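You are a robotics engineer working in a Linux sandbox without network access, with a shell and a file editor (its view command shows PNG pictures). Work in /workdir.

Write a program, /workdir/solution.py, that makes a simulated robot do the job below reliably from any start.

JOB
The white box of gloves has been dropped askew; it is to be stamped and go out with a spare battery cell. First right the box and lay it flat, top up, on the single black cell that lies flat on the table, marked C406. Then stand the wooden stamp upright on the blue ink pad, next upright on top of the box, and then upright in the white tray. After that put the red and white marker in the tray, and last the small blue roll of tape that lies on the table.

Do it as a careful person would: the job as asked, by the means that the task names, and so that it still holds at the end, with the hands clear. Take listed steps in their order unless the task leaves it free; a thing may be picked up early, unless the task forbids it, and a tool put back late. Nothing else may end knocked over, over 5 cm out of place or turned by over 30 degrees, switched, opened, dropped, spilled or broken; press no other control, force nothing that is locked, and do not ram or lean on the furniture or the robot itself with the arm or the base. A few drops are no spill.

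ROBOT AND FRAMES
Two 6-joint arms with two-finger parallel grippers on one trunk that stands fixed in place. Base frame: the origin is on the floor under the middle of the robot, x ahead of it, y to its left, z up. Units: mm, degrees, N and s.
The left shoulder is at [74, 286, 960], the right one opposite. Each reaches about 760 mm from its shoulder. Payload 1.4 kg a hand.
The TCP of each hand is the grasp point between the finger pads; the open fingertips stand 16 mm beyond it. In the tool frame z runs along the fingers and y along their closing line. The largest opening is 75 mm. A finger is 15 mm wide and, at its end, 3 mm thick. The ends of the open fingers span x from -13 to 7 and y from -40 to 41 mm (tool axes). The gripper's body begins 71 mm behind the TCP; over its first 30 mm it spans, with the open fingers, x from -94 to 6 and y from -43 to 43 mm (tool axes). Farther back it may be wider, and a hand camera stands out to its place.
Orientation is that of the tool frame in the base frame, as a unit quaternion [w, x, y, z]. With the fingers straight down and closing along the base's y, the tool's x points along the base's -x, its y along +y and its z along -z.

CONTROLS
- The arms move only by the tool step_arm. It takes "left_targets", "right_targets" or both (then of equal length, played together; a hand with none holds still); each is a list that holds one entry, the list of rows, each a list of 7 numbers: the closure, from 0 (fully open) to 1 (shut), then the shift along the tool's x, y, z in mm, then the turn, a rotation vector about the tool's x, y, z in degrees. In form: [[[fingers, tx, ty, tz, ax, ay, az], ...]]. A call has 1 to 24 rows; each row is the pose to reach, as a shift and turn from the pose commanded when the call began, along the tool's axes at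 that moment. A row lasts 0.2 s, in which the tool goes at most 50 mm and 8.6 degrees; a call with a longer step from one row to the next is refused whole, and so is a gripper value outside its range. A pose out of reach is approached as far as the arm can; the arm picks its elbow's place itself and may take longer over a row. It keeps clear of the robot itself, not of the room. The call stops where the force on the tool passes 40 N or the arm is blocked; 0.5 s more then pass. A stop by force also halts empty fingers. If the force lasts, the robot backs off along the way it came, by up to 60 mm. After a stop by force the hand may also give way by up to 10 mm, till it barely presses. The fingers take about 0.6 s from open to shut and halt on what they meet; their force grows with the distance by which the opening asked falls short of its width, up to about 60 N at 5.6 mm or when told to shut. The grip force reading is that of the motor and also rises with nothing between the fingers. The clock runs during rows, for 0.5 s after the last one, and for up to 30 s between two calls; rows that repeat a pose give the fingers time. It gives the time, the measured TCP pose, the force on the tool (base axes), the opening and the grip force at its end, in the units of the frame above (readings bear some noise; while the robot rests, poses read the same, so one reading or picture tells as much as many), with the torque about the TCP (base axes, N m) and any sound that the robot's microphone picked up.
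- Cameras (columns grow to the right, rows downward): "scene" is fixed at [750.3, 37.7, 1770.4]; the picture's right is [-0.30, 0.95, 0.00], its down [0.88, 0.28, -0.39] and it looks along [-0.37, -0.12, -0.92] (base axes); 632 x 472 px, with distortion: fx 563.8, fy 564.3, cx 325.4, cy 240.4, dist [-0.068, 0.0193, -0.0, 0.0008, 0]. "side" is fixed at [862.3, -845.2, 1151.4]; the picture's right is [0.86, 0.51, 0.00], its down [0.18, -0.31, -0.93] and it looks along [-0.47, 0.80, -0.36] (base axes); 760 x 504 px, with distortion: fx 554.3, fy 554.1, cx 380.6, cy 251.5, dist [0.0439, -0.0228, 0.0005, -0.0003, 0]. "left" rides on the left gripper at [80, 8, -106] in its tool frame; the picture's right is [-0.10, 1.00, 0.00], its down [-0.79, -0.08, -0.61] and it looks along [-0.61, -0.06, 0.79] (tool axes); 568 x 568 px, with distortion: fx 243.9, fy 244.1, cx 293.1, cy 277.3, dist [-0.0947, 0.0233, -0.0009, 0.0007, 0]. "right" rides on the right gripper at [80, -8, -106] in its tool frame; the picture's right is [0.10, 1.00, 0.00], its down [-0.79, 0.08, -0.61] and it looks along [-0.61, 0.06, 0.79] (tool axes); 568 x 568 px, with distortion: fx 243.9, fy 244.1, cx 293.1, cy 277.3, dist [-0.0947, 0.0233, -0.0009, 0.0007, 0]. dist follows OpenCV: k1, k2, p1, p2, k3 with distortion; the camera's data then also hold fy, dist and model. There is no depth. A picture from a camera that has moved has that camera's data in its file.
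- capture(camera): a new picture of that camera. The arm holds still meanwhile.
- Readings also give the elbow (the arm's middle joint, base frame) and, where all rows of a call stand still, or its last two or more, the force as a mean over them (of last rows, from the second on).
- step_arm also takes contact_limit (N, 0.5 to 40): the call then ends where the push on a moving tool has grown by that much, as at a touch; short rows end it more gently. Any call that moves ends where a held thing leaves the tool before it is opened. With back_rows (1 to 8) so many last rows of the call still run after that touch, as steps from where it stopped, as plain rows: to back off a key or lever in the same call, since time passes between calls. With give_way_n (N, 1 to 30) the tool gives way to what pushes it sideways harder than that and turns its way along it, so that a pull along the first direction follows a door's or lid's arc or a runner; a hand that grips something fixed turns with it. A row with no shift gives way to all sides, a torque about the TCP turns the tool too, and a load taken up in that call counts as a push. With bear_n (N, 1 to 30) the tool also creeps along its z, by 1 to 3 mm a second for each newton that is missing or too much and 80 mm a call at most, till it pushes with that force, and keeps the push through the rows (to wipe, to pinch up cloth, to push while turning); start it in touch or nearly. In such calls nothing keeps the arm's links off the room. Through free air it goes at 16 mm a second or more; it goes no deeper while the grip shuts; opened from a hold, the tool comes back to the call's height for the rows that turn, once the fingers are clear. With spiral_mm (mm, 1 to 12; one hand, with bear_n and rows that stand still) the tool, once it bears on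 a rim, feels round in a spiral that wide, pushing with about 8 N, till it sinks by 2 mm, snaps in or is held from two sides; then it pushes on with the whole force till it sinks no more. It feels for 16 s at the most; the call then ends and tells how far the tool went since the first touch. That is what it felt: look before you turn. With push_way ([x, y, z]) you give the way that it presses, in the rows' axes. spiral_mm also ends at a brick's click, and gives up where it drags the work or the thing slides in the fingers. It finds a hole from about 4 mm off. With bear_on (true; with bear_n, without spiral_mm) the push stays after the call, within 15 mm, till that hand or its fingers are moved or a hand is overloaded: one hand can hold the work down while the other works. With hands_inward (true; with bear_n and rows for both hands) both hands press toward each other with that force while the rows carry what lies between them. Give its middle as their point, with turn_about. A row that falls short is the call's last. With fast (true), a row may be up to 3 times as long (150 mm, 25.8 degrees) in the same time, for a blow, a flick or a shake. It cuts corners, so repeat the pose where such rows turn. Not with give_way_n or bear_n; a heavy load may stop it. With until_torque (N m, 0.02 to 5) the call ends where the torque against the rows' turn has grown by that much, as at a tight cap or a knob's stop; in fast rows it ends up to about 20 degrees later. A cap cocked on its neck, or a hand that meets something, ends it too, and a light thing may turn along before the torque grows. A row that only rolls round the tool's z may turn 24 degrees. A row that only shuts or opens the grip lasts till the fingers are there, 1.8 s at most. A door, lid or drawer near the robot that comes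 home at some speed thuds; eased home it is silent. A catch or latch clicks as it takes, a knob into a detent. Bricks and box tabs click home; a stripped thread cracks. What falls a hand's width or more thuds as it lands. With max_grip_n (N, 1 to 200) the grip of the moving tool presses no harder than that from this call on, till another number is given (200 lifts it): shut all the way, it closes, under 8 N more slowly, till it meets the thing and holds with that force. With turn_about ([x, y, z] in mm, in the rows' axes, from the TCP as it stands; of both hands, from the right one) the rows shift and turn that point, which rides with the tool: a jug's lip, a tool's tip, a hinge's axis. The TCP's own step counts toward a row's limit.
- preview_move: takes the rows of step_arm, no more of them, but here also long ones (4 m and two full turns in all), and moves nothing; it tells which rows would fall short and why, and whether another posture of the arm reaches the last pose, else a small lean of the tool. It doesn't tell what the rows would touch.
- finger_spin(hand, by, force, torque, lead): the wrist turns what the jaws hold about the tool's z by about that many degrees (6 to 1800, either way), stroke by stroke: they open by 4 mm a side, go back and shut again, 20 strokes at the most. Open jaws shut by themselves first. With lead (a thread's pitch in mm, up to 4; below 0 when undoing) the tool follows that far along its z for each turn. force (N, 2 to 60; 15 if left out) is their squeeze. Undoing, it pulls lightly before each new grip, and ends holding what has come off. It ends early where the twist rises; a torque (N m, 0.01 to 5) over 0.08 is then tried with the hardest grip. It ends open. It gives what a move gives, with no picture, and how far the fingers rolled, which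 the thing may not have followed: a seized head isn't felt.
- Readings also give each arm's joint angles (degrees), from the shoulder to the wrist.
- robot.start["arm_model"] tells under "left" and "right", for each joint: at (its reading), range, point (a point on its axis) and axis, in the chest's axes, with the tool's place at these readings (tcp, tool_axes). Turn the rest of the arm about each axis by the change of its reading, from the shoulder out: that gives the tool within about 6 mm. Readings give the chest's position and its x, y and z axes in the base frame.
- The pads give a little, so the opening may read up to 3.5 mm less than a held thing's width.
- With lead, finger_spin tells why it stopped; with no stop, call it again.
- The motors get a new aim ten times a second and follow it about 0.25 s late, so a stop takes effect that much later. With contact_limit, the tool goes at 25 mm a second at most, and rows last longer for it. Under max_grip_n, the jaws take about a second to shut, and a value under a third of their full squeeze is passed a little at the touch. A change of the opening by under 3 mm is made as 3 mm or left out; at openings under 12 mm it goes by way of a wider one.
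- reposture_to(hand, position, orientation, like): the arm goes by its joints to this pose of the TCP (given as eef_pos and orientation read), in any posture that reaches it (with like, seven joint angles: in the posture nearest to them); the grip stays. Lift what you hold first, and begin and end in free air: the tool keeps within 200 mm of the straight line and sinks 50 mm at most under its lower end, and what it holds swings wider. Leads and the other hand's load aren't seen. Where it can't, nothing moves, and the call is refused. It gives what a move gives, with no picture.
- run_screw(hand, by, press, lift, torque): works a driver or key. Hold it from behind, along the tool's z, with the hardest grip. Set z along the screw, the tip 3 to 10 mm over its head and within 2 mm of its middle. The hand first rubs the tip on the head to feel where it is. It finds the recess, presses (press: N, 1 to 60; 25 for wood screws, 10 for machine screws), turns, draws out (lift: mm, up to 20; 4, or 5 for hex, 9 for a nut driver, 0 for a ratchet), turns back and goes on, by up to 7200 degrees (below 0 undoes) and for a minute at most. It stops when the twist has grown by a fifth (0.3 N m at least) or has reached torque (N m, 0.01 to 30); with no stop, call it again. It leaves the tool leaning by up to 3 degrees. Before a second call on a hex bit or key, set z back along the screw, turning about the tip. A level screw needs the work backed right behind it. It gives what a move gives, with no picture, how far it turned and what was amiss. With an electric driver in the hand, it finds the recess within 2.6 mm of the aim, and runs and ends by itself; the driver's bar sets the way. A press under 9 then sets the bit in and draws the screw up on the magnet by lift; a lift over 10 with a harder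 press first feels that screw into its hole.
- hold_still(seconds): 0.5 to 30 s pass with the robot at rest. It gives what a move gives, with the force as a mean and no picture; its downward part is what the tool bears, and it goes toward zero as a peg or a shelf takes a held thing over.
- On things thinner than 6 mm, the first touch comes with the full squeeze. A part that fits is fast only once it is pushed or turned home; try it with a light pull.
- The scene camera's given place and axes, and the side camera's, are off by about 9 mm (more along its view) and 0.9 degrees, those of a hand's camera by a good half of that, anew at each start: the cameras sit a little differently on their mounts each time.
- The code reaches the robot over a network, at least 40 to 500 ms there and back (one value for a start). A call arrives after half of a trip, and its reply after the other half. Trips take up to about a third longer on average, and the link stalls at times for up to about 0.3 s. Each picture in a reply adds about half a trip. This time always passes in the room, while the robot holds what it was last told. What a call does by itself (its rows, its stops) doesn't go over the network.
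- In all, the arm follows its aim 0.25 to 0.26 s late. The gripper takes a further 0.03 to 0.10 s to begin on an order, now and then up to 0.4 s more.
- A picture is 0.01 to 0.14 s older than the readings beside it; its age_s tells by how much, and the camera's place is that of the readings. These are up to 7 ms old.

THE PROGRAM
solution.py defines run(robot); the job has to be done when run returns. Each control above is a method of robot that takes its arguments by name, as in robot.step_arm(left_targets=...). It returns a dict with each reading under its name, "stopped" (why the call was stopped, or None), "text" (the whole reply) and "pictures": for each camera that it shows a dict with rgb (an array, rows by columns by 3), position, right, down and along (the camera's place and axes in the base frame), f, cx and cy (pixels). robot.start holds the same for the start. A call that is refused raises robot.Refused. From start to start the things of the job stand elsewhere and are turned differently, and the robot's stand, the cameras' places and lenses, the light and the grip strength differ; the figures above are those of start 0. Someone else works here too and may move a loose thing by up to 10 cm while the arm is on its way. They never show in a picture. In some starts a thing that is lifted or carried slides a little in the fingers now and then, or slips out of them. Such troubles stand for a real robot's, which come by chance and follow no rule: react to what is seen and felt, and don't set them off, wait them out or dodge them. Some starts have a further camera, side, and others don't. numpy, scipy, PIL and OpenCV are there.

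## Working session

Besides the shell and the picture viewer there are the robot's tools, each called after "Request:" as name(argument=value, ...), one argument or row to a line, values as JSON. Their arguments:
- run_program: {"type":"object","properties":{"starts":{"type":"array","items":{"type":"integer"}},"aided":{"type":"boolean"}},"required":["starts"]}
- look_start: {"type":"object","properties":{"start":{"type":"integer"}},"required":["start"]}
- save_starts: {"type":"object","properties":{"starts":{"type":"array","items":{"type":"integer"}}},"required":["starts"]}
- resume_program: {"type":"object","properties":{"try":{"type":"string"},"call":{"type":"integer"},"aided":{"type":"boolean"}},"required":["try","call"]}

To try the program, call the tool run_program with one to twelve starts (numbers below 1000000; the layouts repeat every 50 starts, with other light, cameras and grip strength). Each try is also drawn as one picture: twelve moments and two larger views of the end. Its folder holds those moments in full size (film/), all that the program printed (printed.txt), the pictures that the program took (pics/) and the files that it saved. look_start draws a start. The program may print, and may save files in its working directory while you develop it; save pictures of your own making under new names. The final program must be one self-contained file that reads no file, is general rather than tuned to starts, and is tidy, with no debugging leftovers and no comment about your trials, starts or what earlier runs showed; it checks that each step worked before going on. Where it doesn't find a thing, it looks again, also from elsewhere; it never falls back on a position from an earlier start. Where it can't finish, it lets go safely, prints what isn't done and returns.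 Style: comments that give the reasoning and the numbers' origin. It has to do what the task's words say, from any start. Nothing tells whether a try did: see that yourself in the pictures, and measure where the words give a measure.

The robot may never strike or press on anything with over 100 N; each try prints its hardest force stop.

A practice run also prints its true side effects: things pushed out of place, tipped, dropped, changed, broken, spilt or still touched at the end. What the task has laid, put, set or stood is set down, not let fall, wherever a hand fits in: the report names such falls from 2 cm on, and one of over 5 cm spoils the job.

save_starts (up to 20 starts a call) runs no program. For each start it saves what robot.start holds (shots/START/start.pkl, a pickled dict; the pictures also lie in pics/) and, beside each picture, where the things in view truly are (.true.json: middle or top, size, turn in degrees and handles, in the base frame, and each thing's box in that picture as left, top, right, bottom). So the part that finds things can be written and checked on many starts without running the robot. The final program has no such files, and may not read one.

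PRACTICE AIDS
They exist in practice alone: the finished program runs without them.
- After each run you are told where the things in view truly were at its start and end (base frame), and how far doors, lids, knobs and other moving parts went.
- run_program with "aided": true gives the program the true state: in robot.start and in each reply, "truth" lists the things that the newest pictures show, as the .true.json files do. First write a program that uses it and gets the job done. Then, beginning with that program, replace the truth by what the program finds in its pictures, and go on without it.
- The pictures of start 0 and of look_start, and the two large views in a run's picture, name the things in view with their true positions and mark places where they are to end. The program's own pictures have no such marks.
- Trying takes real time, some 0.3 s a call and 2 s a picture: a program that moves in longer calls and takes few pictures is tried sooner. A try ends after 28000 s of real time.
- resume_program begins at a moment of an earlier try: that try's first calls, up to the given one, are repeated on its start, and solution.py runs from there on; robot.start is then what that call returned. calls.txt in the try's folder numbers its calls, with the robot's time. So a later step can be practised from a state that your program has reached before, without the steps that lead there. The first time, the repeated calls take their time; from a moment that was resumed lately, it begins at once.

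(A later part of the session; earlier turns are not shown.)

```bash
cd /workdir; ls; wc -l src/*; cat mk.sh; cat src/p1_geo.py
```

```text
body.py
cal.py
chk.py
core.py
crops.py
dev.py
e1.py
e2.py
e3.py
e4.py
e5.py
e6.py
fing.pkl
fing.py
fit0.pkl
fit0.py
fit1.py
fit2.py
fit3.py
fr.py
harness.py
kin.py
lib0.py
mk.sh
mont.py
mv.py
o1.txt
o2.txt
ob.py
pics
prof.py
runs
shape_obs.pkl
shots
show.py
show2.py
solution.py
src
src_v1
st1.py
st2.py
st3.py
start0
summ.py
sweep.pkl
sweep.py
t1.py
t10.py
t11.py
t12.py
t2.py
t3.py
t4.py
t5.py
t6.py
t7.py
t8.py
t9.py
top.py
tr.py
unwarp.py
v
vis0.py
zoom.py
  316 src/p1_geo.py
  493 src/p2_see.py
  307 src/p3_plan.py
  366 src/p4_act.py
 1482 total
#!/bin/bash
cd /workdir; cat src/p*.py > core.py
if [ "$1" = final ]; then cp core.py solution.py; else cat core.py harness.py > solution.py; fi
python -c "import ast;ast.parse(open('solution.py').read())"; awk 'length>120{print FILENAME": "FNR" too long"}' src/p*.py
"""Lays the box of gloves on the cell, stamps it, and clears the stamp, marker and tape into the tray.

The things are known by shape and colour, and their outlines are fitted to the pictures.
One Kalman filter holds their poses together with the errors of the cameras and of the arms'
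readings, so every picture also teaches where the fingers truly are.  Grasps, set-downs and
ways are chosen by trying many of them against a model of the hand and of the table's things.

Units are mm and degrees.  A pose is a 4 x 4 matrix; most functions take whole arrays of them.
"""
import itertools

import cv2
import numpy as np
from scipy.spatial import ConvexHull
from scipy.spatial.transform import Rotation

X, Y, Z = np.eye(3)


# ---------------------------------------------------------------- poses

def shift(p):
    p = np.asarray(p, float)
    T = np.zeros(p.shape[:-1] + (4, 4)) + np.eye(4)
    T[..., :3, 3] = p
    return T


def turn(axis, degrees=1.):
    """The turn by the rotation vector axis * degrees (Rodrigues' formula)."""
    v = np.radians(np.asarray(axis, float) * np.asarray(degrees, float)[..., None])
    a = np.linalg.norm(v, axis=-1)[..., None, None] / np.pi
    K = np.cross(np.eye(3), v[..., None, :])
    T = shift(0 * v)
    T[..., :3, :3] += np.sinc(a) * K + np.sinc(a / 2) ** 2 / 2 * (K @ K)
    return T


def inverse(T):
    out = shift(-(T[..., None, :3, 3] @ T[..., :3, :3])[..., 0, :])
    out[..., :3, :3] = np.swapaxes(T[..., :3, :3], -1, -2)
    return out


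def carry(T, points):
    """Points given in the frame T, in T's parent frame."""
    return points @ np.swapaxes(T[..., :3, :3], -1, -2) + T[..., None, :3, 3]


def nudge(T, step):
    """T shifted by step[:3] and turned about its own origin by step[3:], both in the parent's axes."""
    step = np.asarray(step, float)
    out = turn(step[..., 3:]) @ T
    out[..., :3, 3] = T[..., :3, 3] + step[..., :3]
    return out


def between(A, B):
    """The step for which nudge(A, step) is B."""
    return np.r_[B[:3, 3] - A[:3, 3], Rotation.from_matrix(B[:3, :3] @ A[:3, :3].T).as_rotvec(degrees=True)]


def length(v):
    return np.linalg.norm(v, axis=-1)


def unit(v):
    return v / np.maximum(length(v), 1e-9)[..., None]


def grid(*axes):
    """Every combination of the axes' values, one in a row."""
    return np.array(list(itertools.product(*axes)), float)


def heading(T):
    return np.degrees(np.arctan2(T[..., 1, 0], T[..., 0, 0]))


def lean(T):
    """The angle between the frame's z and the vertical."""
    return np.degrees(np.arccos(np.clip(T[..., 2, 2], -1, 1)))


# ---------------------------------------------------------------- the arms

# The links and joint ranges are those of robot.start["arm_model"]; the left arm mirrors the right.
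SIDE = {'right': 1, 'left': -1}
UPPER_ARM, FOREARM, WRIST_LINK = 264., np.hypot(245, 60), 74.
ELBOW_OFFSET = np.degrees(np.arctan2(60, 245))
TCP_FROM_WRIST = np.array([44., 0, 166.3])
JOINT_MIN = np.array([-148., -88, 2, -88, 2, -118])
JOINT_MAX = np.array([173., 118, 175, 88, 178, 118])
AHEAD = turn(Y, 90)     # fingers pointing ahead, closing along y, camera below


def arm_base(side):
    return np.array([60., -300. * side, 960.])


def forward(side, q):
    """The tool's pose at joint angles q, and the shoulder, elbow and two wrist points."""
    q = np.moveaxis(np.asarray(q, float), -1, 0)
    swivel = turn(Z, side * q[0])
    points = [arm_base(side) + 20 * swivel[..., :3, 0]]
    for link, angle in ((UPPER_ARM, q[1]), (FOREARM, q[1] + q[2] - ELBOW_OFFSET), (WRIST_LINK, q[1] + q[2] + q[3])):
        angle = np.radians(angle)[..., None]
        points.append(points[-1] + link * (swivel[..., :3, 0] * np.sin(angle) + Z * np.cos(angle)))
    wrist = swivel @ turn(Y, q[1] + q[2] + q[3] - 90) @ turn(Z, side * (90 - q[4])) @ turn(X, side * q[5])
    return shift(points[-1]) @ wrist @ AHEAD @ shift(TCP_FROM_WRIST), points


def joints_for(side, T):
    """The joint angles for the tool pose T; a pose too far away comes out with the elbow straight."""
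    wrist = T[..., :3, 3] - T[..., :3, :3] @ TCP_FROM_WRIST - arm_base(side)
    swivel = np.degrees(np.arctan2(wrist[..., 1], wrist[..., 0]))
    M = turn(Z, -swivel) @ T @ AHEAD.T
    pitch = np.arctan2(-M[..., 2, 0], M[..., 0, 0])
    out = length(wrist[..., :2]) - 20 - WRIST_LINK * np.cos(pitch)
    up = wrist[..., 2] + WRIST_LINK * np.sin(pitch)
    bend = np.arccos(np.clip((out ** 2 + up ** 2 - UPPER_ARM ** 2 - FOREARM ** 2) / (2 * UPPER_ARM * FOREARM), -1, 1))
    shoulder = np.degrees(np.arctan2(out, up) - np.arctan2(FOREARM * np.sin(bend), UPPER_ARM + FOREARM * np.cos(bend)))
    elbow = np.degrees(bend) + ELBOW_OFFSET
    yaw = np.degrees(np.arcsin(np.clip(M[..., 1, 0], -1, 1)))
    roll = np.degrees(np.arctan2(-M[..., 1, 2], M[..., 1, 1]))
    return np.stack([side * swivel, shoulder, elbow, np.degrees(pitch) + 90 - shoulder - elbow,
                     90 - side * yaw, side * roll], -1)


def joint_room(q):
    """Degrees to the nearest joint limit.  The last 14 degrees of elbow bend give only 4 mm of
    reach, so they don't count, and the rest counts half."""
    return np.minimum(np.minimum(q - JOINT_MIN, JOINT_MAX - q).min(-1), (q[..., 2] - ELBOW_OFFSET - 14) / 2)


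def raised(side, q, height):
    """The joint angles for the tool that much higher, and drawn in as far as it takes to keep the elbow bent."""
    inward = -np.arange(0, 200, 5)[:, None] * turn(Z, side * q[0])[:3, 0]
    higher = joints_for(side, shift(height * Z + inward) @ forward(side, q)[0])
    return np.clip(higher[np.argmax(higher[:, 2] > min(q[2], 40) - 1)], JOINT_MIN + 3, JOINT_MAX - 3)


def tool_pose(hand, reply):
    """The TCP's pose as a reply reads it."""
    T = shift(reply[hand + '_eef_pos'])
    T[:3, :3] = Rotation.from_quat(np.roll(reply[hand + '_orientation'], -1)).as_matrix()
    return T


# A finger is a pointed plate with a straight edge at x = 8.  Rows: z, the x of its slanting edge,
# its thickness; measured in the hand cameras' pictures.
FINGER = np.array([[16.5, 5, .5], [13.8, -1, 1.2], [10.3, -7.5, 2.5], [-.4, -17.5, 4.3], [-13, -24.7, 6.5],
                   [-32, -37.5, 14.5], [-41, -50, 18.5], [-52, -80, 23.3], [-58, -94, 23.5], [-70, -94, 24]])


def _finger_points():
    points = []
    for z in np.r_[16.5, 12:-71:-8.2]:
        edge, thick = (np.interp(-z, -FINGER[:, 0], FINGER[:, k]) for k in (1, 2))
        for x in np.linspace(edge, 8, int((8 - edge) / 18) + 2):
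            points += [(x, 0, z), (x, thick, z)]
    return np.array(points)


FINGER_POINTS = _finger_points()


def arm_balls(side, q):
    """Balls (centres, radii) that cover the gripper's body, its motor and camera, the wrist and the arm."""
    T, (shoulder, elbow, wrist, last) = forward(side, q)
    body = np.vstack([np.c_[grid((-80, -56, -32, -8), (-29, 0, 29), [-86]), np.full(12, 17)],
                      [(-44, 0, z, 32) for z in (-112, -135, -158, -180)], [(-82, y, -107, 20) for y in (-8, 8)],
                      [(x, -8 * side, -118, 9) for x in (0, 16, 32, 48, 64)], [(88, -8 * side, -116, 19)]])
    across = turn(Z, side * np.asarray(q)[..., 0])[..., :3, 1]
    motor = np.cross(unit(last - wrist), across)      # the wrist's yaw motor stands out this way
    arm = [last + 62 * motor, (last + wrist) / 2 + 20 * motor, wrist]
    arm += [a + (b - a) * k for a, b in ((wrist, elbow), (elbow, shoulder)) for k in np.arange(1, 7) / 6]
    return np.concatenate([carry(T, body[:, :3]), np.stack(arm, -2)], -2), np.r_[body[:, 3], np.full(len(arm), 39)]


# ---------------------------------------------------------------- shapes

# What sets an outline's inside off from its outside.  An outline that is MAYBE_DARK may also be missing.
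WOOD, RED, BLUE, LIGHT, DARK, ANY, WHITE, MAYBE_DARK = range(8)


def cuboid(xs, ys, zs):
    return grid(xs, ys, zs)


def lathe(profile, sides=16):
    """Corner points of a round body about z; the profile lists (z, radius)."""
    a = np.arange(sides) * 2 * np.pi / sides
    return np.vstack([np.c_[r * np.cos(a), r * np.sin(a), np.full(sides, z)] for z, r in profile])


class Solid:
    """A convex body: its corners and the planes that bound it."""

    def __init__(self, corners):
        self.corners = np.asarray(corners, float)
        self.planes = np.unique(ConvexHull(self.corners).equations.round(4), axis=0)

    def entry(self, eye, points):
        """At which fraction of the way from the eye to each point the ray enters (inf: it misses)."""
        height = self.planes[:, :3] @ eye + self.planes[:, 3]
        sink = (eye - points) @ self.planes[:, :3].T
        t = height / np.where(abs(sink) < 1e-9, 1e-9, sink)
        enter, leave = np.where(sink > -1e-9, t, 0).max(1), np.where(sink > -1e-9, np.inf, t).min(1)
        return np.where(enter < leave, enter, np.inf)


def outline(corners, tone, face=None):
    """Samples, at most 5 mm apart, along the edges of a convex body.

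    A sample shows when exactly one of the two planes beside it faces the camera, that is on the
    silhouette.  With a face (given by its normal) only that face's edges are taken, and they show
    whenever it does.  Columns: point, direction, both planes, length, tone.
    """
    corners = np.asarray(corners, float)
    hull = ConvexHull(corners)
    rows = []
    for i, k in np.ndindex(hull.neighbors.shape):
        j = hull.neighbors[i, k]
        one, other = hull.equations[i], hull.equations[j]
        if one[:3] @ other[:3] > .9999 or (j < i if face is None else one[:3] @ face < .99):
            continue
        a, b = corners[np.delete(hull.simplices[i], k)]
        n = int(np.ceil(length(b - a) / 5))
        rows += [np.r_[a + (b - a) * (m + .5) / n, unit(np.cross(one[:3], other[:3])), one,
                       other if face is None else [0, 0, 0, -1], length(b - a) / n, tone] for m in range(n)]
    return np.array(rows)


class Shape:
    """A kind of thing: solids to keep clear of, and outlines to look for.  Its origin is the middle of its foot.

    period: the turn about the vertical after which it looks the same.
    plain: all of one colour, so that no edge shows where it overlaps itself.
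    pitch: how closely a search has to try it; thin lines need a fine one.
    falls: the turns into the other ways in which it can lie or lean.
    """

    def __init__(self, solids, outlines, period=180, plain=False, pitch=12, falls=()):
        self.solids = [Solid(s) for s in solids]
        self.corners = np.vstack(solids)
        self.edges = np.vstack(outlines)
        self.period, self.plain, self.pitch = period, plain, pitch
        self.rests = [np.eye(4)]
        for T in falls:
            low, high = (limit(carry(T, self.corners), 0) for limit in (np.min, np.max))
            self.rests.append(shift(-np.r_[(low + high)[:2] / 2, low[2]]) @ T)


def _shapes():
    """The sizes are the things' own, taken from close pictures."""
    box = cuboid((-107, 107), (-61, 61), (0, 66))
    label = cuboid((-95.5, 95.5), (-61, 61), (13, 52.6))      # printed on one of its long sides
    cell = cuboid((-91, 91), (-58, 58), (0, 45))       # its terminals stand 6 mm out of one long side
    tray = cuboid((-100, 100), (-75, 75), (0, 40))
    walls = [cuboid((-100, 100), (s * 70, s * 75), (0, 40)) for s in (-1, 1)]
    walls += [cuboid((s * 95, s * 100), (-75, 75), (0, 40)) for s in (-1, 1)]
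    # The pad's origin is under the ink; its open lid lies flat on the +y side.
    ink, case, lid = (cuboid((-51, 51), (-32, 32), (0, 14.5)), cuboid((-54, 54), (-35.5, 36), (0, 16)),
                      cuboid((-54, 54), (36, 108), (0, 9)))
    foot = cuboid((-30.4, 30.4), (-14.2, 14.2), (6, 16))     # the wood less its rounded edges; the rubber is under it
    neck = lathe([(16, 8.4), (37, 6.8)], 12)
    knob = lathe([(37, 6.8), (55, 13.8), (60.5, 15.4), (69, 14.4), (74.5, 9), (78, 1.5)], 18)
    cap, barrel, plug = (carry(shift(8.8 * Z) @ turn(Y, 90), lathe([(a, r), (b, r)], 14))
                         for a, b, r in ((20, 66.8, 8.6), (-60.2, 18.7, 8.6), (-68.1, -60.2, 8.3)))
    tape, core = lathe([(0, 31), (19, 31)], 24), lathe([(0, 20.5), (19, 20.5)], 24)
    # The console is found by its red stop button, 70 mm above the table.
    button = lathe([(56, 21), (63, 21), (68, 13)])
    console = [cuboid((-49, 93), (-29, 323), (0, 42)), cuboid((-18, 70), (-47, -30), (0, 6)),
               lathe([(42, 23), (72, 23)], 8), cuboid((-20, 25), (35, 300), (42, 72))]
    return {
        'box': Shape([box], [outline(box, WHITE, Z), outline(box, ANY)]
                     + [outline(label, MAYBE_DARK, face) for face in (Y, -Y)]),
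        'pad': Shape([case, lid], [outline(ink, BLUE, Z), outline(np.vstack([case, lid]), DARK)], 360),
        'stamp': Shape([foot, neck, knob], [outline(part, WOOD) for part in (foot, neck, knob)], plain=True,
                       falls=[turn(X, 90), turn(Y, 106)]),
        'marker': Shape([cap, barrel, plug], [outline(cap, RED), outline(barrel, LIGHT), outline(plug, RED)], 360,
                        falls=[turn(Y, 20), turn(Y, -20)]),       # with one end on the tray's rim
        'tape': Shape([tape], [outline(tape, BLUE), outline(core, LIGHT, Z)], 1, falls=[turn(Y, 40), turn(Y, 90)]),
        'console': Shape(console, [outline(button, RED)], 1),
        'cell': Shape([cell * [1, 1.09, 1]], [outline(cell, DARK), outline(cell, MAYBE_DARK, Z)]),
        'tray': Shape(walls, [outline(tray, LIGHT, Z), outline(tray * [.965, .952, 1], DARK, Z)], pitch=5),
    }


def _finger_shape(sign):
    """A finger, with its origin on its inner face level with the TCP; in parts, as its back is hollow."""
    parts = [np.array([(x, sign * y, z) for z, edge, thick in rows for x, y in ((8, 0), (8, thick), (edge, 0))])
             for rows in (FINGER[:5], FINGER[4:6], FINGER[5:8], FINGER[7:])]
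    edges = np.vstack([outline(part, DARK) for part in parts[:2]])
    return Shape(parts, [edges[abs(edges[:, 5]) > .4]], plain=True)     # only the edges that run along it


TABLE_Z = 720.
SHAPES = _shapes()
THINGS = list(SHAPES)
FINGERS = [(hand, sign) for hand in SIDE for sign in (-1, 1)]
PALM = Solid(cuboid((-94, 9), (-45, 45), (-101, -59)))      # the gripper's body with the fingers' slides
SHAPES.update({finger: _finger_shape(finger[1]) for finger in FINGERS})
# The cell fixture and its hoses are bolted to the same table as the console; these are in the console's frame.
FIXTURE = [Solid(cuboid((190, 600), (-1100, -530), (0, 85))), Solid(cuboid((240, 600), (-1100, -440), (0, 330))),
           Solid(cuboid((285, 600), (-440, -340), (0, 330)))]
# What a thing may come to rest on besides the table: half the length and width of the surface, and its height.
RESTS_ON = {'box': {'tray': (100, 75, 40), 'cell': (91, 58, 45)},
            'stamp': {'tray': (100, 75, 3), 'pad': (55, 36, 14), 'cell': (91, 58, 45), 'box': (107, 61, 66)},
            'marker': {'tray': (100, 75, 3)}, 'tape': {'tray': (100, 75, 3)}}
SMALL = ['stamp', 'marker', 'tape']


def rest_height(name, goal):
    return 0 if goal == 'free spot' else RESTS_ON[name][goal][2]
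```

```bash
cd /workdir; cat src/p2_see.py
```

```text
# ---------------------------------------------------------------- pictures

def camera_pose(picture):
    T = shift(picture['position'])
    u, _, v = np.linalg.svd(np.array([picture['right'], picture['down'], picture['along']], float).T)
    T[:3, :3] = u @ v
    return T


class Picture:
    """A camera's picture as maps of how wooden, red, blue, light and dark each spot is."""

    def __init__(self, camera, data):
        self.camera = camera
        self.given = camera_pose(data)
        self.focal = np.array([data['f'], data.get('fy', data['f'])])
        self.centre = np.array([data['cx'], data['cy']])
        self.lens = np.asarray(data.get('dist', np.zeros(5)), float)
        self.size = np.array(data['rgb'].shape[1::-1])
        # Logarithms turn light and colour cast into offsets.  Most of any view is grey, so the
        # median colour is the cast.  The 10 added keeps the grain of dark spots down.
        r, g, b = np.moveaxis(np.log(cv2.GaussianBlur(data['rgb'].astype('f4'), (0, 0), .7) + 10), 2, 0)
        warm, cold, light = r - g - np.median(r - g), b - g - np.median(b - g), (r + g + b) / 3
        colours = [np.minimum(-cold, 3 * warm + .2), warm + cold - .1, np.minimum(cold - warm, 4 * cold + .1)]
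        white = np.exp(2 * (light - np.percentile(light, 99.5)))       # stresses the brightest things
        self.maps = {0: np.stack([np.maximum(c, 0) for c in colours] + [light, -light, light, white, -light])}

    def project(self, points):
        """Pixels of points given in the camera's frame."""
        xy = points[..., :2] / np.maximum(points[..., 2:], 1)
        rr = np.minimum((xy ** 2).sum(-1, keepdims=True), 6)
        k1, k2, p1, p2, k3 = self.lens
        xy = xy * (1 + rr * (k1 + rr * (k2 + rr * k3)) + 2 * (xy @ [p2, p1])[..., None]) + rr * [p2, p1]
        return xy * self.focal + self.centre

    def shows(self, pixels, border=4):
        return ((pixels > border) & (pixels < self.size - 1 - border)).all(-1)

    def contrast(self, pixels, normals, tone, reach):
        """0 to 1: how clearly the tone is stronger at `reach` pixels inside an outline than outside."""
        blur = int(reach / 2)
        if blur not in self.maps:
            self.maps[blur] = np.stack([cv2.GaussianBlur(m, (0, 0), blur) for m in self.maps[0]])
        inside, outside = (np.clip(pixels + s * reach * normals + .5, 0, self.size - 1).astype(int) for s in (-1, 1))
        maps = self.maps[blur]
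        step = maps[tone, inside[..., 1], inside[..., 0]] - maps[tone, outside[..., 1], outside[..., 0]]
        return np.tanh(np.where(tone == ANY, abs(step) / 2, np.maximum(step, 0)) / .35)

    def nearest_edges(self, pixels, normals, tone, reach):
        """For each outline sample, the pixels along its normal to the best edge within reach, and that edge's
        clearness from 0 (there is none) to 1."""
        along = np.arange(-reach - 1.5, reach + 1.6, .5)
        u, v = np.moveaxis(pixels[:, None] + along[:, None] * normals[:, None], 2, 0).astype('f4')
        profile = np.zeros(u.shape)
        for t in np.unique(tone):
            profile[tone == t] = cv2.remap(self.maps[0][t], u[tone == t], v[tone == t], cv2.INTER_CUBIC,
                                           borderMode=cv2.BORDER_REPLICATE)
        drop = profile[:, :-4] - profile[:, 4:]
        drop = np.where((tone == ANY)[:, None], abs(drop), drop)
        before, here, after, along = drop[:, :-2], drop[:, 1:-1], drop[:, 2:], along[3:-3]
        # 0.06 is about three times the grain of the noisiest camera.
        merit = np.where((here > .06) & (here >= before) & (here >= after),
                         np.minimum(here, .4) * np.exp(-.5 * (along / reach) ** 2), 0)
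        best = np.arange(len(merit)), merit.argmax(1)
        fine = (before - after)[best] / np.minimum((before + after - 2 * here)[best], -1e-6) / 4
        return np.where(merit[best] > 0, along[best[1]] + fine, 0), (merit[best] > 0) * np.minimum(here[best] / .15, 1)


class Outline:
    """Outline samples of a shape as a camera would see them, for one pose or many (in the camera's frame)."""

    def __init__(self, picture, edges, T):
        eye = inverse(T)[..., :, 3]
        self.points, self.tone = edges[:, :3], edges[:, 15].astype(int)
        seen = carry(T, self.points)
        self.pixels = picture.project(seen)
        tangent = picture.project(carry(T, self.points + edges[:, 3:6])) - self.pixels
        # Which of the two planes faces the camera tells on which side of the edge the outside is.
        self.sense = 1. * (eye @ edges[:, 6:10].T > 0) - (eye @ edges[:, 10:14].T > 0)
        stretch = length(tangent) + 1e-9
        self.normals = tangent[..., ::-1] * [-1, 1] * (self.sense / stretch)[..., None]
        self.span = abs(self.sense) * edges[:, 14] * stretch      # pixels of edge that a sample stands for
        self.framed = picture.shows(self.pixels) & (seen[..., 2] > 40)


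# ---------------------------------------------------------------- what is where

# Standard deviations, as steps for nudge() where they have six entries.
FIXED_CAMERA_ERROR = [7, 7, 14, .9, .9, .9]       # the brief: 9 mm, more along the view, and 0.9 degrees
MOUNT_ERROR = [3.5, 3.5, 7, .4, .4, .4]              # a good half of that for the hands' cameras
JOINT_ERROR = [.7, .7, .7, 3, 3, 3]               # the wrist's joints make most of the hand's 2 to 6 degrees
BASE_ERROR = [5, 5, 5]
POSTURE_ERROR = np.array([2.5, 2.5, 2.5, .6, .6, .6])   # what these leave over; it is new after 30 degrees of travel
LOADED_ERROR = np.array([4, 4, 6, 2, 2, 1])        # the same with the box's weight bending the arm
LYING = [12, 12, .5, .3, .3, 8]                   # a thing that rests on something level
BOLTED = [12, 12, .5, .3, .3, 1.5]                # the console is square with the table, which the robot faces
LOOSE = [12, 12, 10, 6, 6, 8]                     # a thing that may lean
JUST_SET_DOWN = [4, 4, 1, .5, .5, 3]              # opening fingers may push it a little
GRIPPED = [1.5, 1, 1.5, 2, 2, 1.5]                # in the tool's frame, just after the fingers have shut
SLID = np.array([6, 1.5, 6, 2, 8, 2])             # a thing can slide and pivot between the pads
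CREEP = [.4, .4, 0, 0, 0, .2]                     # allowed from picture to picture, so that no fit is final
FOUND, SURE = .58, .75                            # shares of an outline on its edges; clutter gives up to 0.5
WORK_AREA = ((230, 800), (-520, 560))             # x and y of the table as far as the arms reach


class World:
    """A Kalman filter over the things' poses and the errors of cameras and arms.

    self.x holds all corrections and self.P their covariance.  Methods that take x accept a stack
    of them, which gives the derivatives in one call.
    """

    def __init__(self, start):
        errors = {name: LYING for name in THINGS}
        errors['scene'] = FIXED_CAMERA_ERROR
        for hand in SIDE:
            errors.update({(hand, 'mount'): MOUNT_ERROR, (hand, 'joints'): JOINT_ERROR,
                           (hand, 'base'): BASE_ERROR, (hand, 'posture'): POSTURE_ERROR})
        ends = np.cumsum([len(e) for e in errors.values()])
        self.slot = {key: slice(end - len(errors[key]), end) for key, end in zip(errors, ends)}
        self.P = np.diag(np.concatenate(list(errors.values())) ** 2.)
        self.x = np.zeros(len(self.P))
        self.anchor = {}    # thing -> the pose that its correction applies to; in the tool's frame while it is held
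        self.holder = {}    # thing -> hand
        self.trust = {}     # thing -> how well the last pictures bore its pose out, as a support
        self.free_spot = None       # the pose of the place on the table that is chosen for putting a thing aside
        self.mount = {hand: inverse(tool_pose(hand, start)) @ camera_pose(start['pictures'][hand]) for hand in SIDE}
        self.q = {hand: joints_for(SIDE[hand], tool_pose(hand, start)) for hand in SIDE}
        self.opening = {hand: start[hand + '_grip_width'] for hand in SIDE}
        self.random = np.random.default_rng(0)

    # -- the state

    def read(self, reply):
        for hand in SIDE:
            self.arm_at(hand, tool_pose(hand, reply))
            self.opening[hand] = reply[hand + '_grip_width']

    def arm_at(self, hand, T):
        q = joints_for(SIDE[hand], T)
        error = LOADED_ERROR if self.holder.get('box') == hand else POSTURE_ERROR
        self.fade((hand, 'posture'), error, np.exp(-length(q - self.q[hand]) / 30))
        self.q[hand] = q

    def fade(self, key, error, keep=0.):
        """Forgets a correction, all but the share `keep`."""
        s = self.slot[key]
        self.x[s] *= keep
        self.P[s] *= keep
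        self.P[:, s] *= keep
        self.P[s, s] += np.diag(np.square(error) * (1 - keep ** 2))

    def loosen(self, key, error):
        self.P[self.slot[key], self.slot[key]] += np.diag(np.square(error))

    def put(self, name, T, error=None, holder=None):
        """Takes the thing to be at T, give or take the error, and to be in that hand or in none."""
        self.holder[name] = holder
        self.anchor[name] = inverse(self.tool(holder)) @ T if holder else T
        self.fade(name, error or (BOLTED if name == 'console' else LYING if lean(T) < 3 else LOOSE))

    def part(self, key, x):
        return (self.x if x is None else x)[..., self.slot[key]]

    def tool(self, hand, x=None):
        """Where the tool truly is."""
        T = forward(SIDE[hand], self.q[hand] + self.part((hand, 'joints'), x))[0]
        return nudge(shift(self.part((hand, 'base'), x)) @ T, self.part((hand, 'posture'), x))

    def reading_for(self, hand, T, here=False):
        """The joint readings that bring the tool truly to T; `here` if T is close to where it is now."""
        if here:
            T = nudge(T, -self.part((hand, 'posture'), None))
        return joints_for(SIDE[hand], shift(-self.part((hand, 'base'), None)) @ T) - self.part((hand, 'joints'), None)

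    def pose(self, name, x=None):
        if name == 'free spot':
            return self.free_spot
        if name in FINGERS:
            hand, sign = name
            return self.tool(hand, x) @ shift(sign * self.opening[hand] / 2 * Y)
        if self.holder[name]:
            return self.tool(self.holder[name], x) @ nudge(np.eye(4), self.part(name, x)) @ self.anchor[name]
        return nudge(self.anchor[name], self.part(name, x))

    def camera(self, picture, x=None):
        hand = picture.camera
        if hand in SIDE:
            return self.tool(hand, x) @ self.mount[hand] @ nudge(np.eye(4), self.part((hand, 'mount'), x))
        return picture.given @ nudge(np.eye(4), self.part(picture.camera, x))

    def lying(self):
        return [name for name in self.anchor if not self.holder[name]]

    def balls(self, hand):
        centres, radii = arm_balls(SIDE[hand], self.q[hand] + self.part((hand, 'joints'), None))
        return centres + self.part((hand, 'base'), None), radii

    # -- fitting outlines

    def unhidden(self, name, eye, points):
        """Which of the points just outside a thing's outline the eye sees past the robot and the things."""
        free = np.ones(len(points), bool)
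        for other in list(self.anchor) + FINGERS:
            local = carry(inverse(self.pose(other)), np.vstack([eye, points]))
            for solid in SHAPES[other].solids if other != name or SHAPES[name].plain else ():
                entry = solid.entry(local[0], local[1:])
                free &= np.isinf(entry) if other == name else (1 - entry) * length(points - eye) < 4
        rays = unit(points - eye)
        for hand in SIDE:
            local = carry(inverse(self.tool(hand)), np.vstack([eye, points]))
            free &= PALM.entry(local[0], local[1:]) > 1
            centres, radii = self.balls(hand)
            depth = rays @ (centres - eye).T
            miss = length(centres - eye) ** 2 - depth ** 2
            free &= ~((miss < radii ** 2) & (depth > 2 * radii) & (depth < length(points - eye)[:, None])).any(1)
        return free

    def visible_edges(self, picture, name):
        camera, T, shape = self.camera(picture), self.pose(name), SHAPES[name]
        view = Outline(picture, shape.edges, inverse(camera) @ T)
        keep = np.flatnonzero((view.span > 0) & view.framed)
        points, eye = carry(T, view.points[keep]), camera[:3, 3]
        # An edge needs a free view of a few pixels beside it.
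        outward = unit(np.cross(points - eye, shape.edges[keep, 3:6] @ T[:3, :3].T)) * view.sense[keep, None]
        pixel = outward * length(points - eye)[:, None] / picture.focal[0]
        return shape.edges[keep[self.unhidden(name, eye, points + .4 * pixel)
                                & self.unhidden(name, eye, points + 2.5 * pixel)]]

    def linearise(self, picture, edges):
        """Pixels, normals, tones and spans of the samples, and their pixels' derivatives by the state."""
        trials = self.x + np.vstack([0 * self.x, .01 * np.eye(len(self.x))])
        into_camera = inverse(self.camera(picture, trials))
        columns = []
        for name, rows in edges.items():
            T = into_camera @ self.pose(name, trials)
            view = Outline(picture, rows, T[0])
            pixels = picture.project(carry(T, view.points))
            columns.append((view.pixels, view.normals, view.tone, view.span,
                            np.moveaxis(pixels[1:] - pixels[0], 0, 2) / .01))
        return [np.concatenate(c) for c in zip(*columns)]

    def coarse_fit(self, picture, edges):
        """Brings the outlines within a few pixels of their edges: a cross-entropy search over the
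        eight directions in which the state's uncertainty moves them most."""
        pixels, normals, tone, span, J = self.linearise(picture, edges)
        some = self.random.choice(len(span), 250, p=np.sqrt(span) / np.sqrt(span).sum())
        pixels, normals, tone, J = pixels[some], normals[some], tone[some], J[some]
        root = np.linalg.cholesky(self.P)
        ways = root @ np.linalg.svd((J @ root).reshape(-1, len(root)), full_matrices=False)[2][:8].T
        mean, spread = np.zeros(8), 1.4 ** 2 * np.eye(8)
        for _ in range(12):
            trials = self.random.multivariate_normal(mean, spread, 700)
            moved = np.moveaxis(J @ ways @ trials.T, 2, 0)
            scatter = np.median(length(moved - moved.mean(0)))
            if scatter < 1.2:
                break
            score = picture.contrast(pixels + moved, normals, tone, np.clip(scatter / 2, 2, 8)).mean(1)
            best = trials[np.argsort(.002 * (trials ** 2).sum(1) - score)[:30]]
            mean, spread = best.mean(0), .8 * np.cov(best.T) + .15 * spread
        self.x = self.x + ways @ mean

    def fit(self, picture, names, start=None):
        """Updates the state from the outlines of these things, beginning at `start` or with a coarse search.

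        For each thing of which enough is in view it gives the support, that is the share of the
        outline which lies on an edge of the right tone, and the outline's length in pixels.
        """
        prior = self.x
        self.x = prior if start is None else start
        for reach in (None, 5, 3, 2, 2) if start is None else (3, 2, 2):
            if reach != 2:
                edges = {name: self.visible_edges(picture, name) for name in names}
                edges = {name: rows for name, rows in edges.items() if len(rows) > 7}
            if not edges:
                self.x = prior
                return {}, {}
            if reach is None:
                self.coarse_fit(picture, edges)
                continue
            pixels, normals, tone, span, J = self.linearise(picture, edges)
            J = np.einsum('nk,nkp->np', normals, J)
            offset, clear = picture.nearest_edges(pixels, normals, tone, reach)
            origin = self.x
            for _ in range(4):
                # Neighbouring samples err alike: 30 pixels of edge count as one measurement, good to 0.7 pixels.
                miss = offset - J @ (self.x - origin)
                weight = clear * span / 30 / .7 ** 2 / (1 + (miss / (reach / 3)) ** 2)
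                gain = np.eye(len(prior)) + self.P @ J.T @ (weight[:, None] * J)
                self.x = prior + np.linalg.solve(gain, self.P @ J.T @ (weight * (offset + J @ (origin - prior))))
        P = np.linalg.solve(gain, self.P)
        self.P = (P + P.T) / 2
        owner = np.repeat(np.arange(len(edges)), [len(rows) for rows in edges.values()])
        hit = span * clear * (abs(miss) < 1.5)
        spans, hits = np.bincount(owner, np.where(tone == MAYBE_DARK, hit, span)), np.bincount(owner, hit)
        kept = [(name, k) for k, name in enumerate(edges) if spans[k] > 40]
        return {name: hits[k] / spans[k] for name, k in kept}, {name: spans[k] for name, k in kept}

    # -- searching

    def floor_under(self, name, places):
        """The height on which a thing would rest at these places (x, y)."""
        z = np.full(len(places), TABLE_Z)
        for other, (a, b, top) in RESTS_ON.get(name, {}).items():
            if other in self.lying():
                T = self.pose(other)
                z = np.maximum(z, (abs((places - T[:2, 3]) @ T[:2, :2]) < (a, b)).all(1) * (T[2, 3] + top))
        return z

    def mask_for(self, picture, name):
        """The pixels that belong to the robot and to other things, except those that this one may rest on."""
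        into_camera = inverse(self.camera(picture))
        others = [key for key in list(self.anchor) + FINGERS if key != name and key not in RESTS_ON.get(name, ())]
        bodies = [carry(self.pose(key), solid.corners) for key in others for solid in SHAPES[key].solids]
        ball = lathe([(-.9, .5), (0, 1.05), (.9, .5)], 8)
        bodies += [centre + radius * ball for hand in SIDE for centre, radius in zip(*self.balls(hand))]
        masked = np.zeros(picture.size[::-1], 'u1')
        for corners in bodies:
            seen = carry(into_camera, corners)
            if seen[:, 2].min() > 20:
                cv2.fillConvexPoly(masked, cv2.convexHull(picture.project(seen).round().astype('i4')), 1)
        return cv2.dilate(masked, np.ones((7, 7), 'u1')) > 0

    def likeness(self, picture, edges, poses, reach, masked):
        """0 to 1 for each pose: how well the outline would fit the picture there."""
        into_camera, scores = inverse(self.camera(picture)), []
        for batch in np.array_split(poses, len(poses) // 300 + 1):
            view = Outline(picture, edges, into_camera @ batch)
            u, v = np.moveaxis(np.clip(view.pixels, 0, picture.size - 1).astype(int), 2, 0)
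            open_span = view.span * view.framed * ~masked[v, u]
            seen = (open_span * picture.contrast(view.pixels, view.normals, view.tone, reach)).sum(1)
            # A part that can't be seen counts a third as much as one that is missing.
            scores.append(seen / ((2 * open_span.sum(1) + view.span.sum(1)) / 3 + 1e-6))
        return np.concatenate(scores)

    def search(self, picture, name, near, radius, rest):
        """The pose that fits best, or None; anywhere on the table or within the radius of a place.
        `rest` is the way in which the thing is taken to lie."""
        shape, into_camera, masked = SHAPES[name], inverse(self.camera(picture)), self.mask_for(picture, name)
        places = grid(*(np.arange(low, high, shape.pitch) for low, high in WORK_AREA))
        if near is not None:
            places = places[length(places - near[:2]) < radius]
        places = np.c_[places, self.floor_under(name, places)]
        middles = carry(into_camera, places + [0, 0, shape.edges[0, 2]])
        pixels = picture.project(middles)
        keep = picture.shows(pixels, -20) & (middles[:, 2] > 60)
        if not keep.any():
            return None
        scale = picture.focal[0] / np.median(middles[keep, 2])      # pixels for a millimetre
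        tone = int(shape.edges[0, 15])
        if tone in (WOOD, RED, BLUE):
            # Only places with the thing's own colour close by are worth trying.
            away = cv2.distanceTransform(((picture.maps[0][tone] < .2) | masked).astype('u1'), cv2.DIST_L2, 3)
            u, v = np.clip(pixels, 0, picture.size - 1).astype(int).T
            keep &= away[v, u] * middles[:, 2] / picture.focal[0] < (35 if name in ('marker', 'stamp') else 25)
        if not keep.any():
            return None
        size = length(shape.edges[:, :2]).max()
        step = np.degrees(1.9 * shape.pitch / max(size, 45))
        period = 360 if lean(rest) else shape.period
        poses = (shift(places[keep])[:, None] @ turn(Z, np.arange(0, period, step)) @ rest).reshape(-1, 4, 4)
        scores = self.likeness(picture, shape.edges[::len(shape.edges) // 50], poses,
                               np.clip(.7 * shape.pitch * scale, 1.5, 9), masked)
        # The best few are refined by ever smaller random steps.
        poses = poses[np.argsort(-scores)[:20]]
        for step in shape.pitch * np.array([.5, .35, .25, .15, .1]):
            spread = [step, step, 0, 0, 0, np.degrees(step / size) * (period > 1)]
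            trials = nudge(poses[:, None], self.random.normal(size=(len(poses), 30, 6)) * spread)
            trials[:, 0] = poses
            scores = self.likeness(picture, shape.edges[::3], trials.reshape(-1, 4, 4), np.clip(step * scale, 1.5, 9),
                                   masked).reshape(len(poses), -1)
            poses, scores = trials[np.arange(len(poses)), scores.argmax(1)], scores.max(1)
        return poses[scores.argmax()] if scores.max() > .28 else None

    # -- taking in a picture

    def saved(self):
        return self.x.copy(), self.P.copy(), dict(self.anchor), dict(self.holder)

    def restore(self, state):
        self.x, self.P, self.anchor, self.holder = state[0].copy(), state[1].copy(), dict(state[2]), dict(state[3])

    def best_fit(self, picture, names, least):
        """Fits several times if need be, as the coarse search can go astray, and gives supports and spans.
        The update is dropped unless the best support reaches `least`."""
        before = self.saved()
        best = -1, before, {}, {}
        for attempt in range(6):
            support, spans = self.fit(picture, names)
            mean = np.average(list(support.values()), weights=np.sqrt(list(spans.values()))) if support else 0
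            if mean > best[0]:
                best = mean, self.saved(), support, spans
            self.restore(before)
            if best[0] > .75 - .04 * attempt or not support:
                break
        if max(best[2].values(), default=0) < least:
            return {}, {}
        self.restore(best[1])
        return best[2:]

    def candidate(self, picture, name, near, radius, rest):
        """Searches for a thing and tries the find out.  Gives its pose and its support."""
        T = self.search(picture, name, near, radius, rest)
        if T is None:
            return None, 0
        before = self.saved()
        self.put(name, T)
        support, T = self.fit(picture, [name], self.x)[0].get(name, 0), self.pose(name)
        self.restore(before)
        return T, support

    def find(self, picture, name, old, everywhere):
        """A pose for the thing that fits clearly better than its old support, or None."""
        near, radius = (None, 0) if everywhere else (self.pose(name)[:3, 3], 40 if old > FOUND else 130)
        rests = SHAPES[name].rests
        if name == 'box' and 'tray' not in self.anchor:
            rests = [shift(40 * Z)]       # it was dropped onto the tray, which it mostly hides
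        if name == 'tray' and name not in self.anchor:
            if 'box' not in self.anchor:
                return None
            near, radius = self.pose('box')[:3, 3], 70
        best, needed = None, max(FOUND, old + .2)
        for rest in rests:
            if needed < .95:
                T, support = self.candidate(picture, name, near, radius, rest)
                # A fallen thing is rarer and has more freedom to fit, so it must fit better.
                if support > needed + .1 * (lean(rest) > 0):
                    best, needed = T, support
        return best

    def clearness(self, picture, name, span):
        """The share of a thing's outline that is in view.  A hand's camera sees far things too small and flat."""
        T = inverse(self.camera(picture)) @ self.pose(name)
        view = Outline(picture, SHAPES[name].edges, T)
        return 0 if picture.camera in SIDE and length(T[:3, 3]) > 420 else span / (view.span @ (view.tone != MAYBE_DARK))

    def follow(self, picture, name):
        """Fits a thing in a hand and gives its support.  It is taken to have slid only if that fits clearly better."""
        before, best = self.saved(), (-1, None)
        for share in (.05, 1, 2.5):
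            self.restore(before)
            self.loosen(name, share * SLID)
            support = self.best_fit(picture, [name], .4)[0].get(name, 0)
            if support > best[0] + .15:
                best = support, self.saved()
            if best[0] > SURE:
                break
        self.restore(best[1])
        return best[0]

    def observe(self, picture, seek=()):
        """Updates everything from one picture, and gives the support of each thing in view.

        A thing that doesn't fit is searched for around its old place, since someone may have moved
        it; the things in `seek` are searched for on the whole table.
        """
        hand = picture.camera
        if hand in SIDE:
            # The picture's own pose is newer than the last reading: the arm may have been settling.
            self.arm_at(hand, picture.given @ inverse(self.mount[hand]))
            self.best_fit(picture, [(hand, -1), (hand, 1)], .5)
        for name in self.lying():
            self.loosen(name, CREEP)
        before = self.saved()
        support, spans = self.best_fit(picture, self.lying(), .65)
        clear = {name: self.clearness(picture, name, spans[name]) for name in support}
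        moved = {}
        # Where nothing fits a hand's picture, it is not known where its camera is.
        for name in THINGS if support or hand not in SIDE else ():
            old = support.get(name, self.trust.get(name, 0))
            if not self.holder.get(name) and old < SURE and (name in seek or clear.get(name, 0) > .55):
                T = self.find(picture, name, old, name in seek)
                if T is not None:
                    moved[name] = T
                    self.put(name, T)
        misfits = [name for name, share in support.items() if share < .4 and name not in moved]
        if moved or misfits:
            # The wrong outlines may have pulled at the rest, so the picture is taken in anew without them.
            fitted = self.x
            self.restore(before)
            for name, T in moved.items():
                self.put(name, T)
            support.update(self.fit(picture, [name for name in self.lying() if name not in misfits], fitted)[0])
        for name, share in support.items():
            # A glimpse of an outline changes the trust in its place less than a full view.
            weight = 1 if name in moved else min(clear.get(name, 0), .8)
            self.trust[name] = weight * share + (1 - weight) * self.trust.get(name, 0)
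        for name in self.anchor:
            if self.holder[name]:
                support[name] = self.follow(picture, name)
        return support
```

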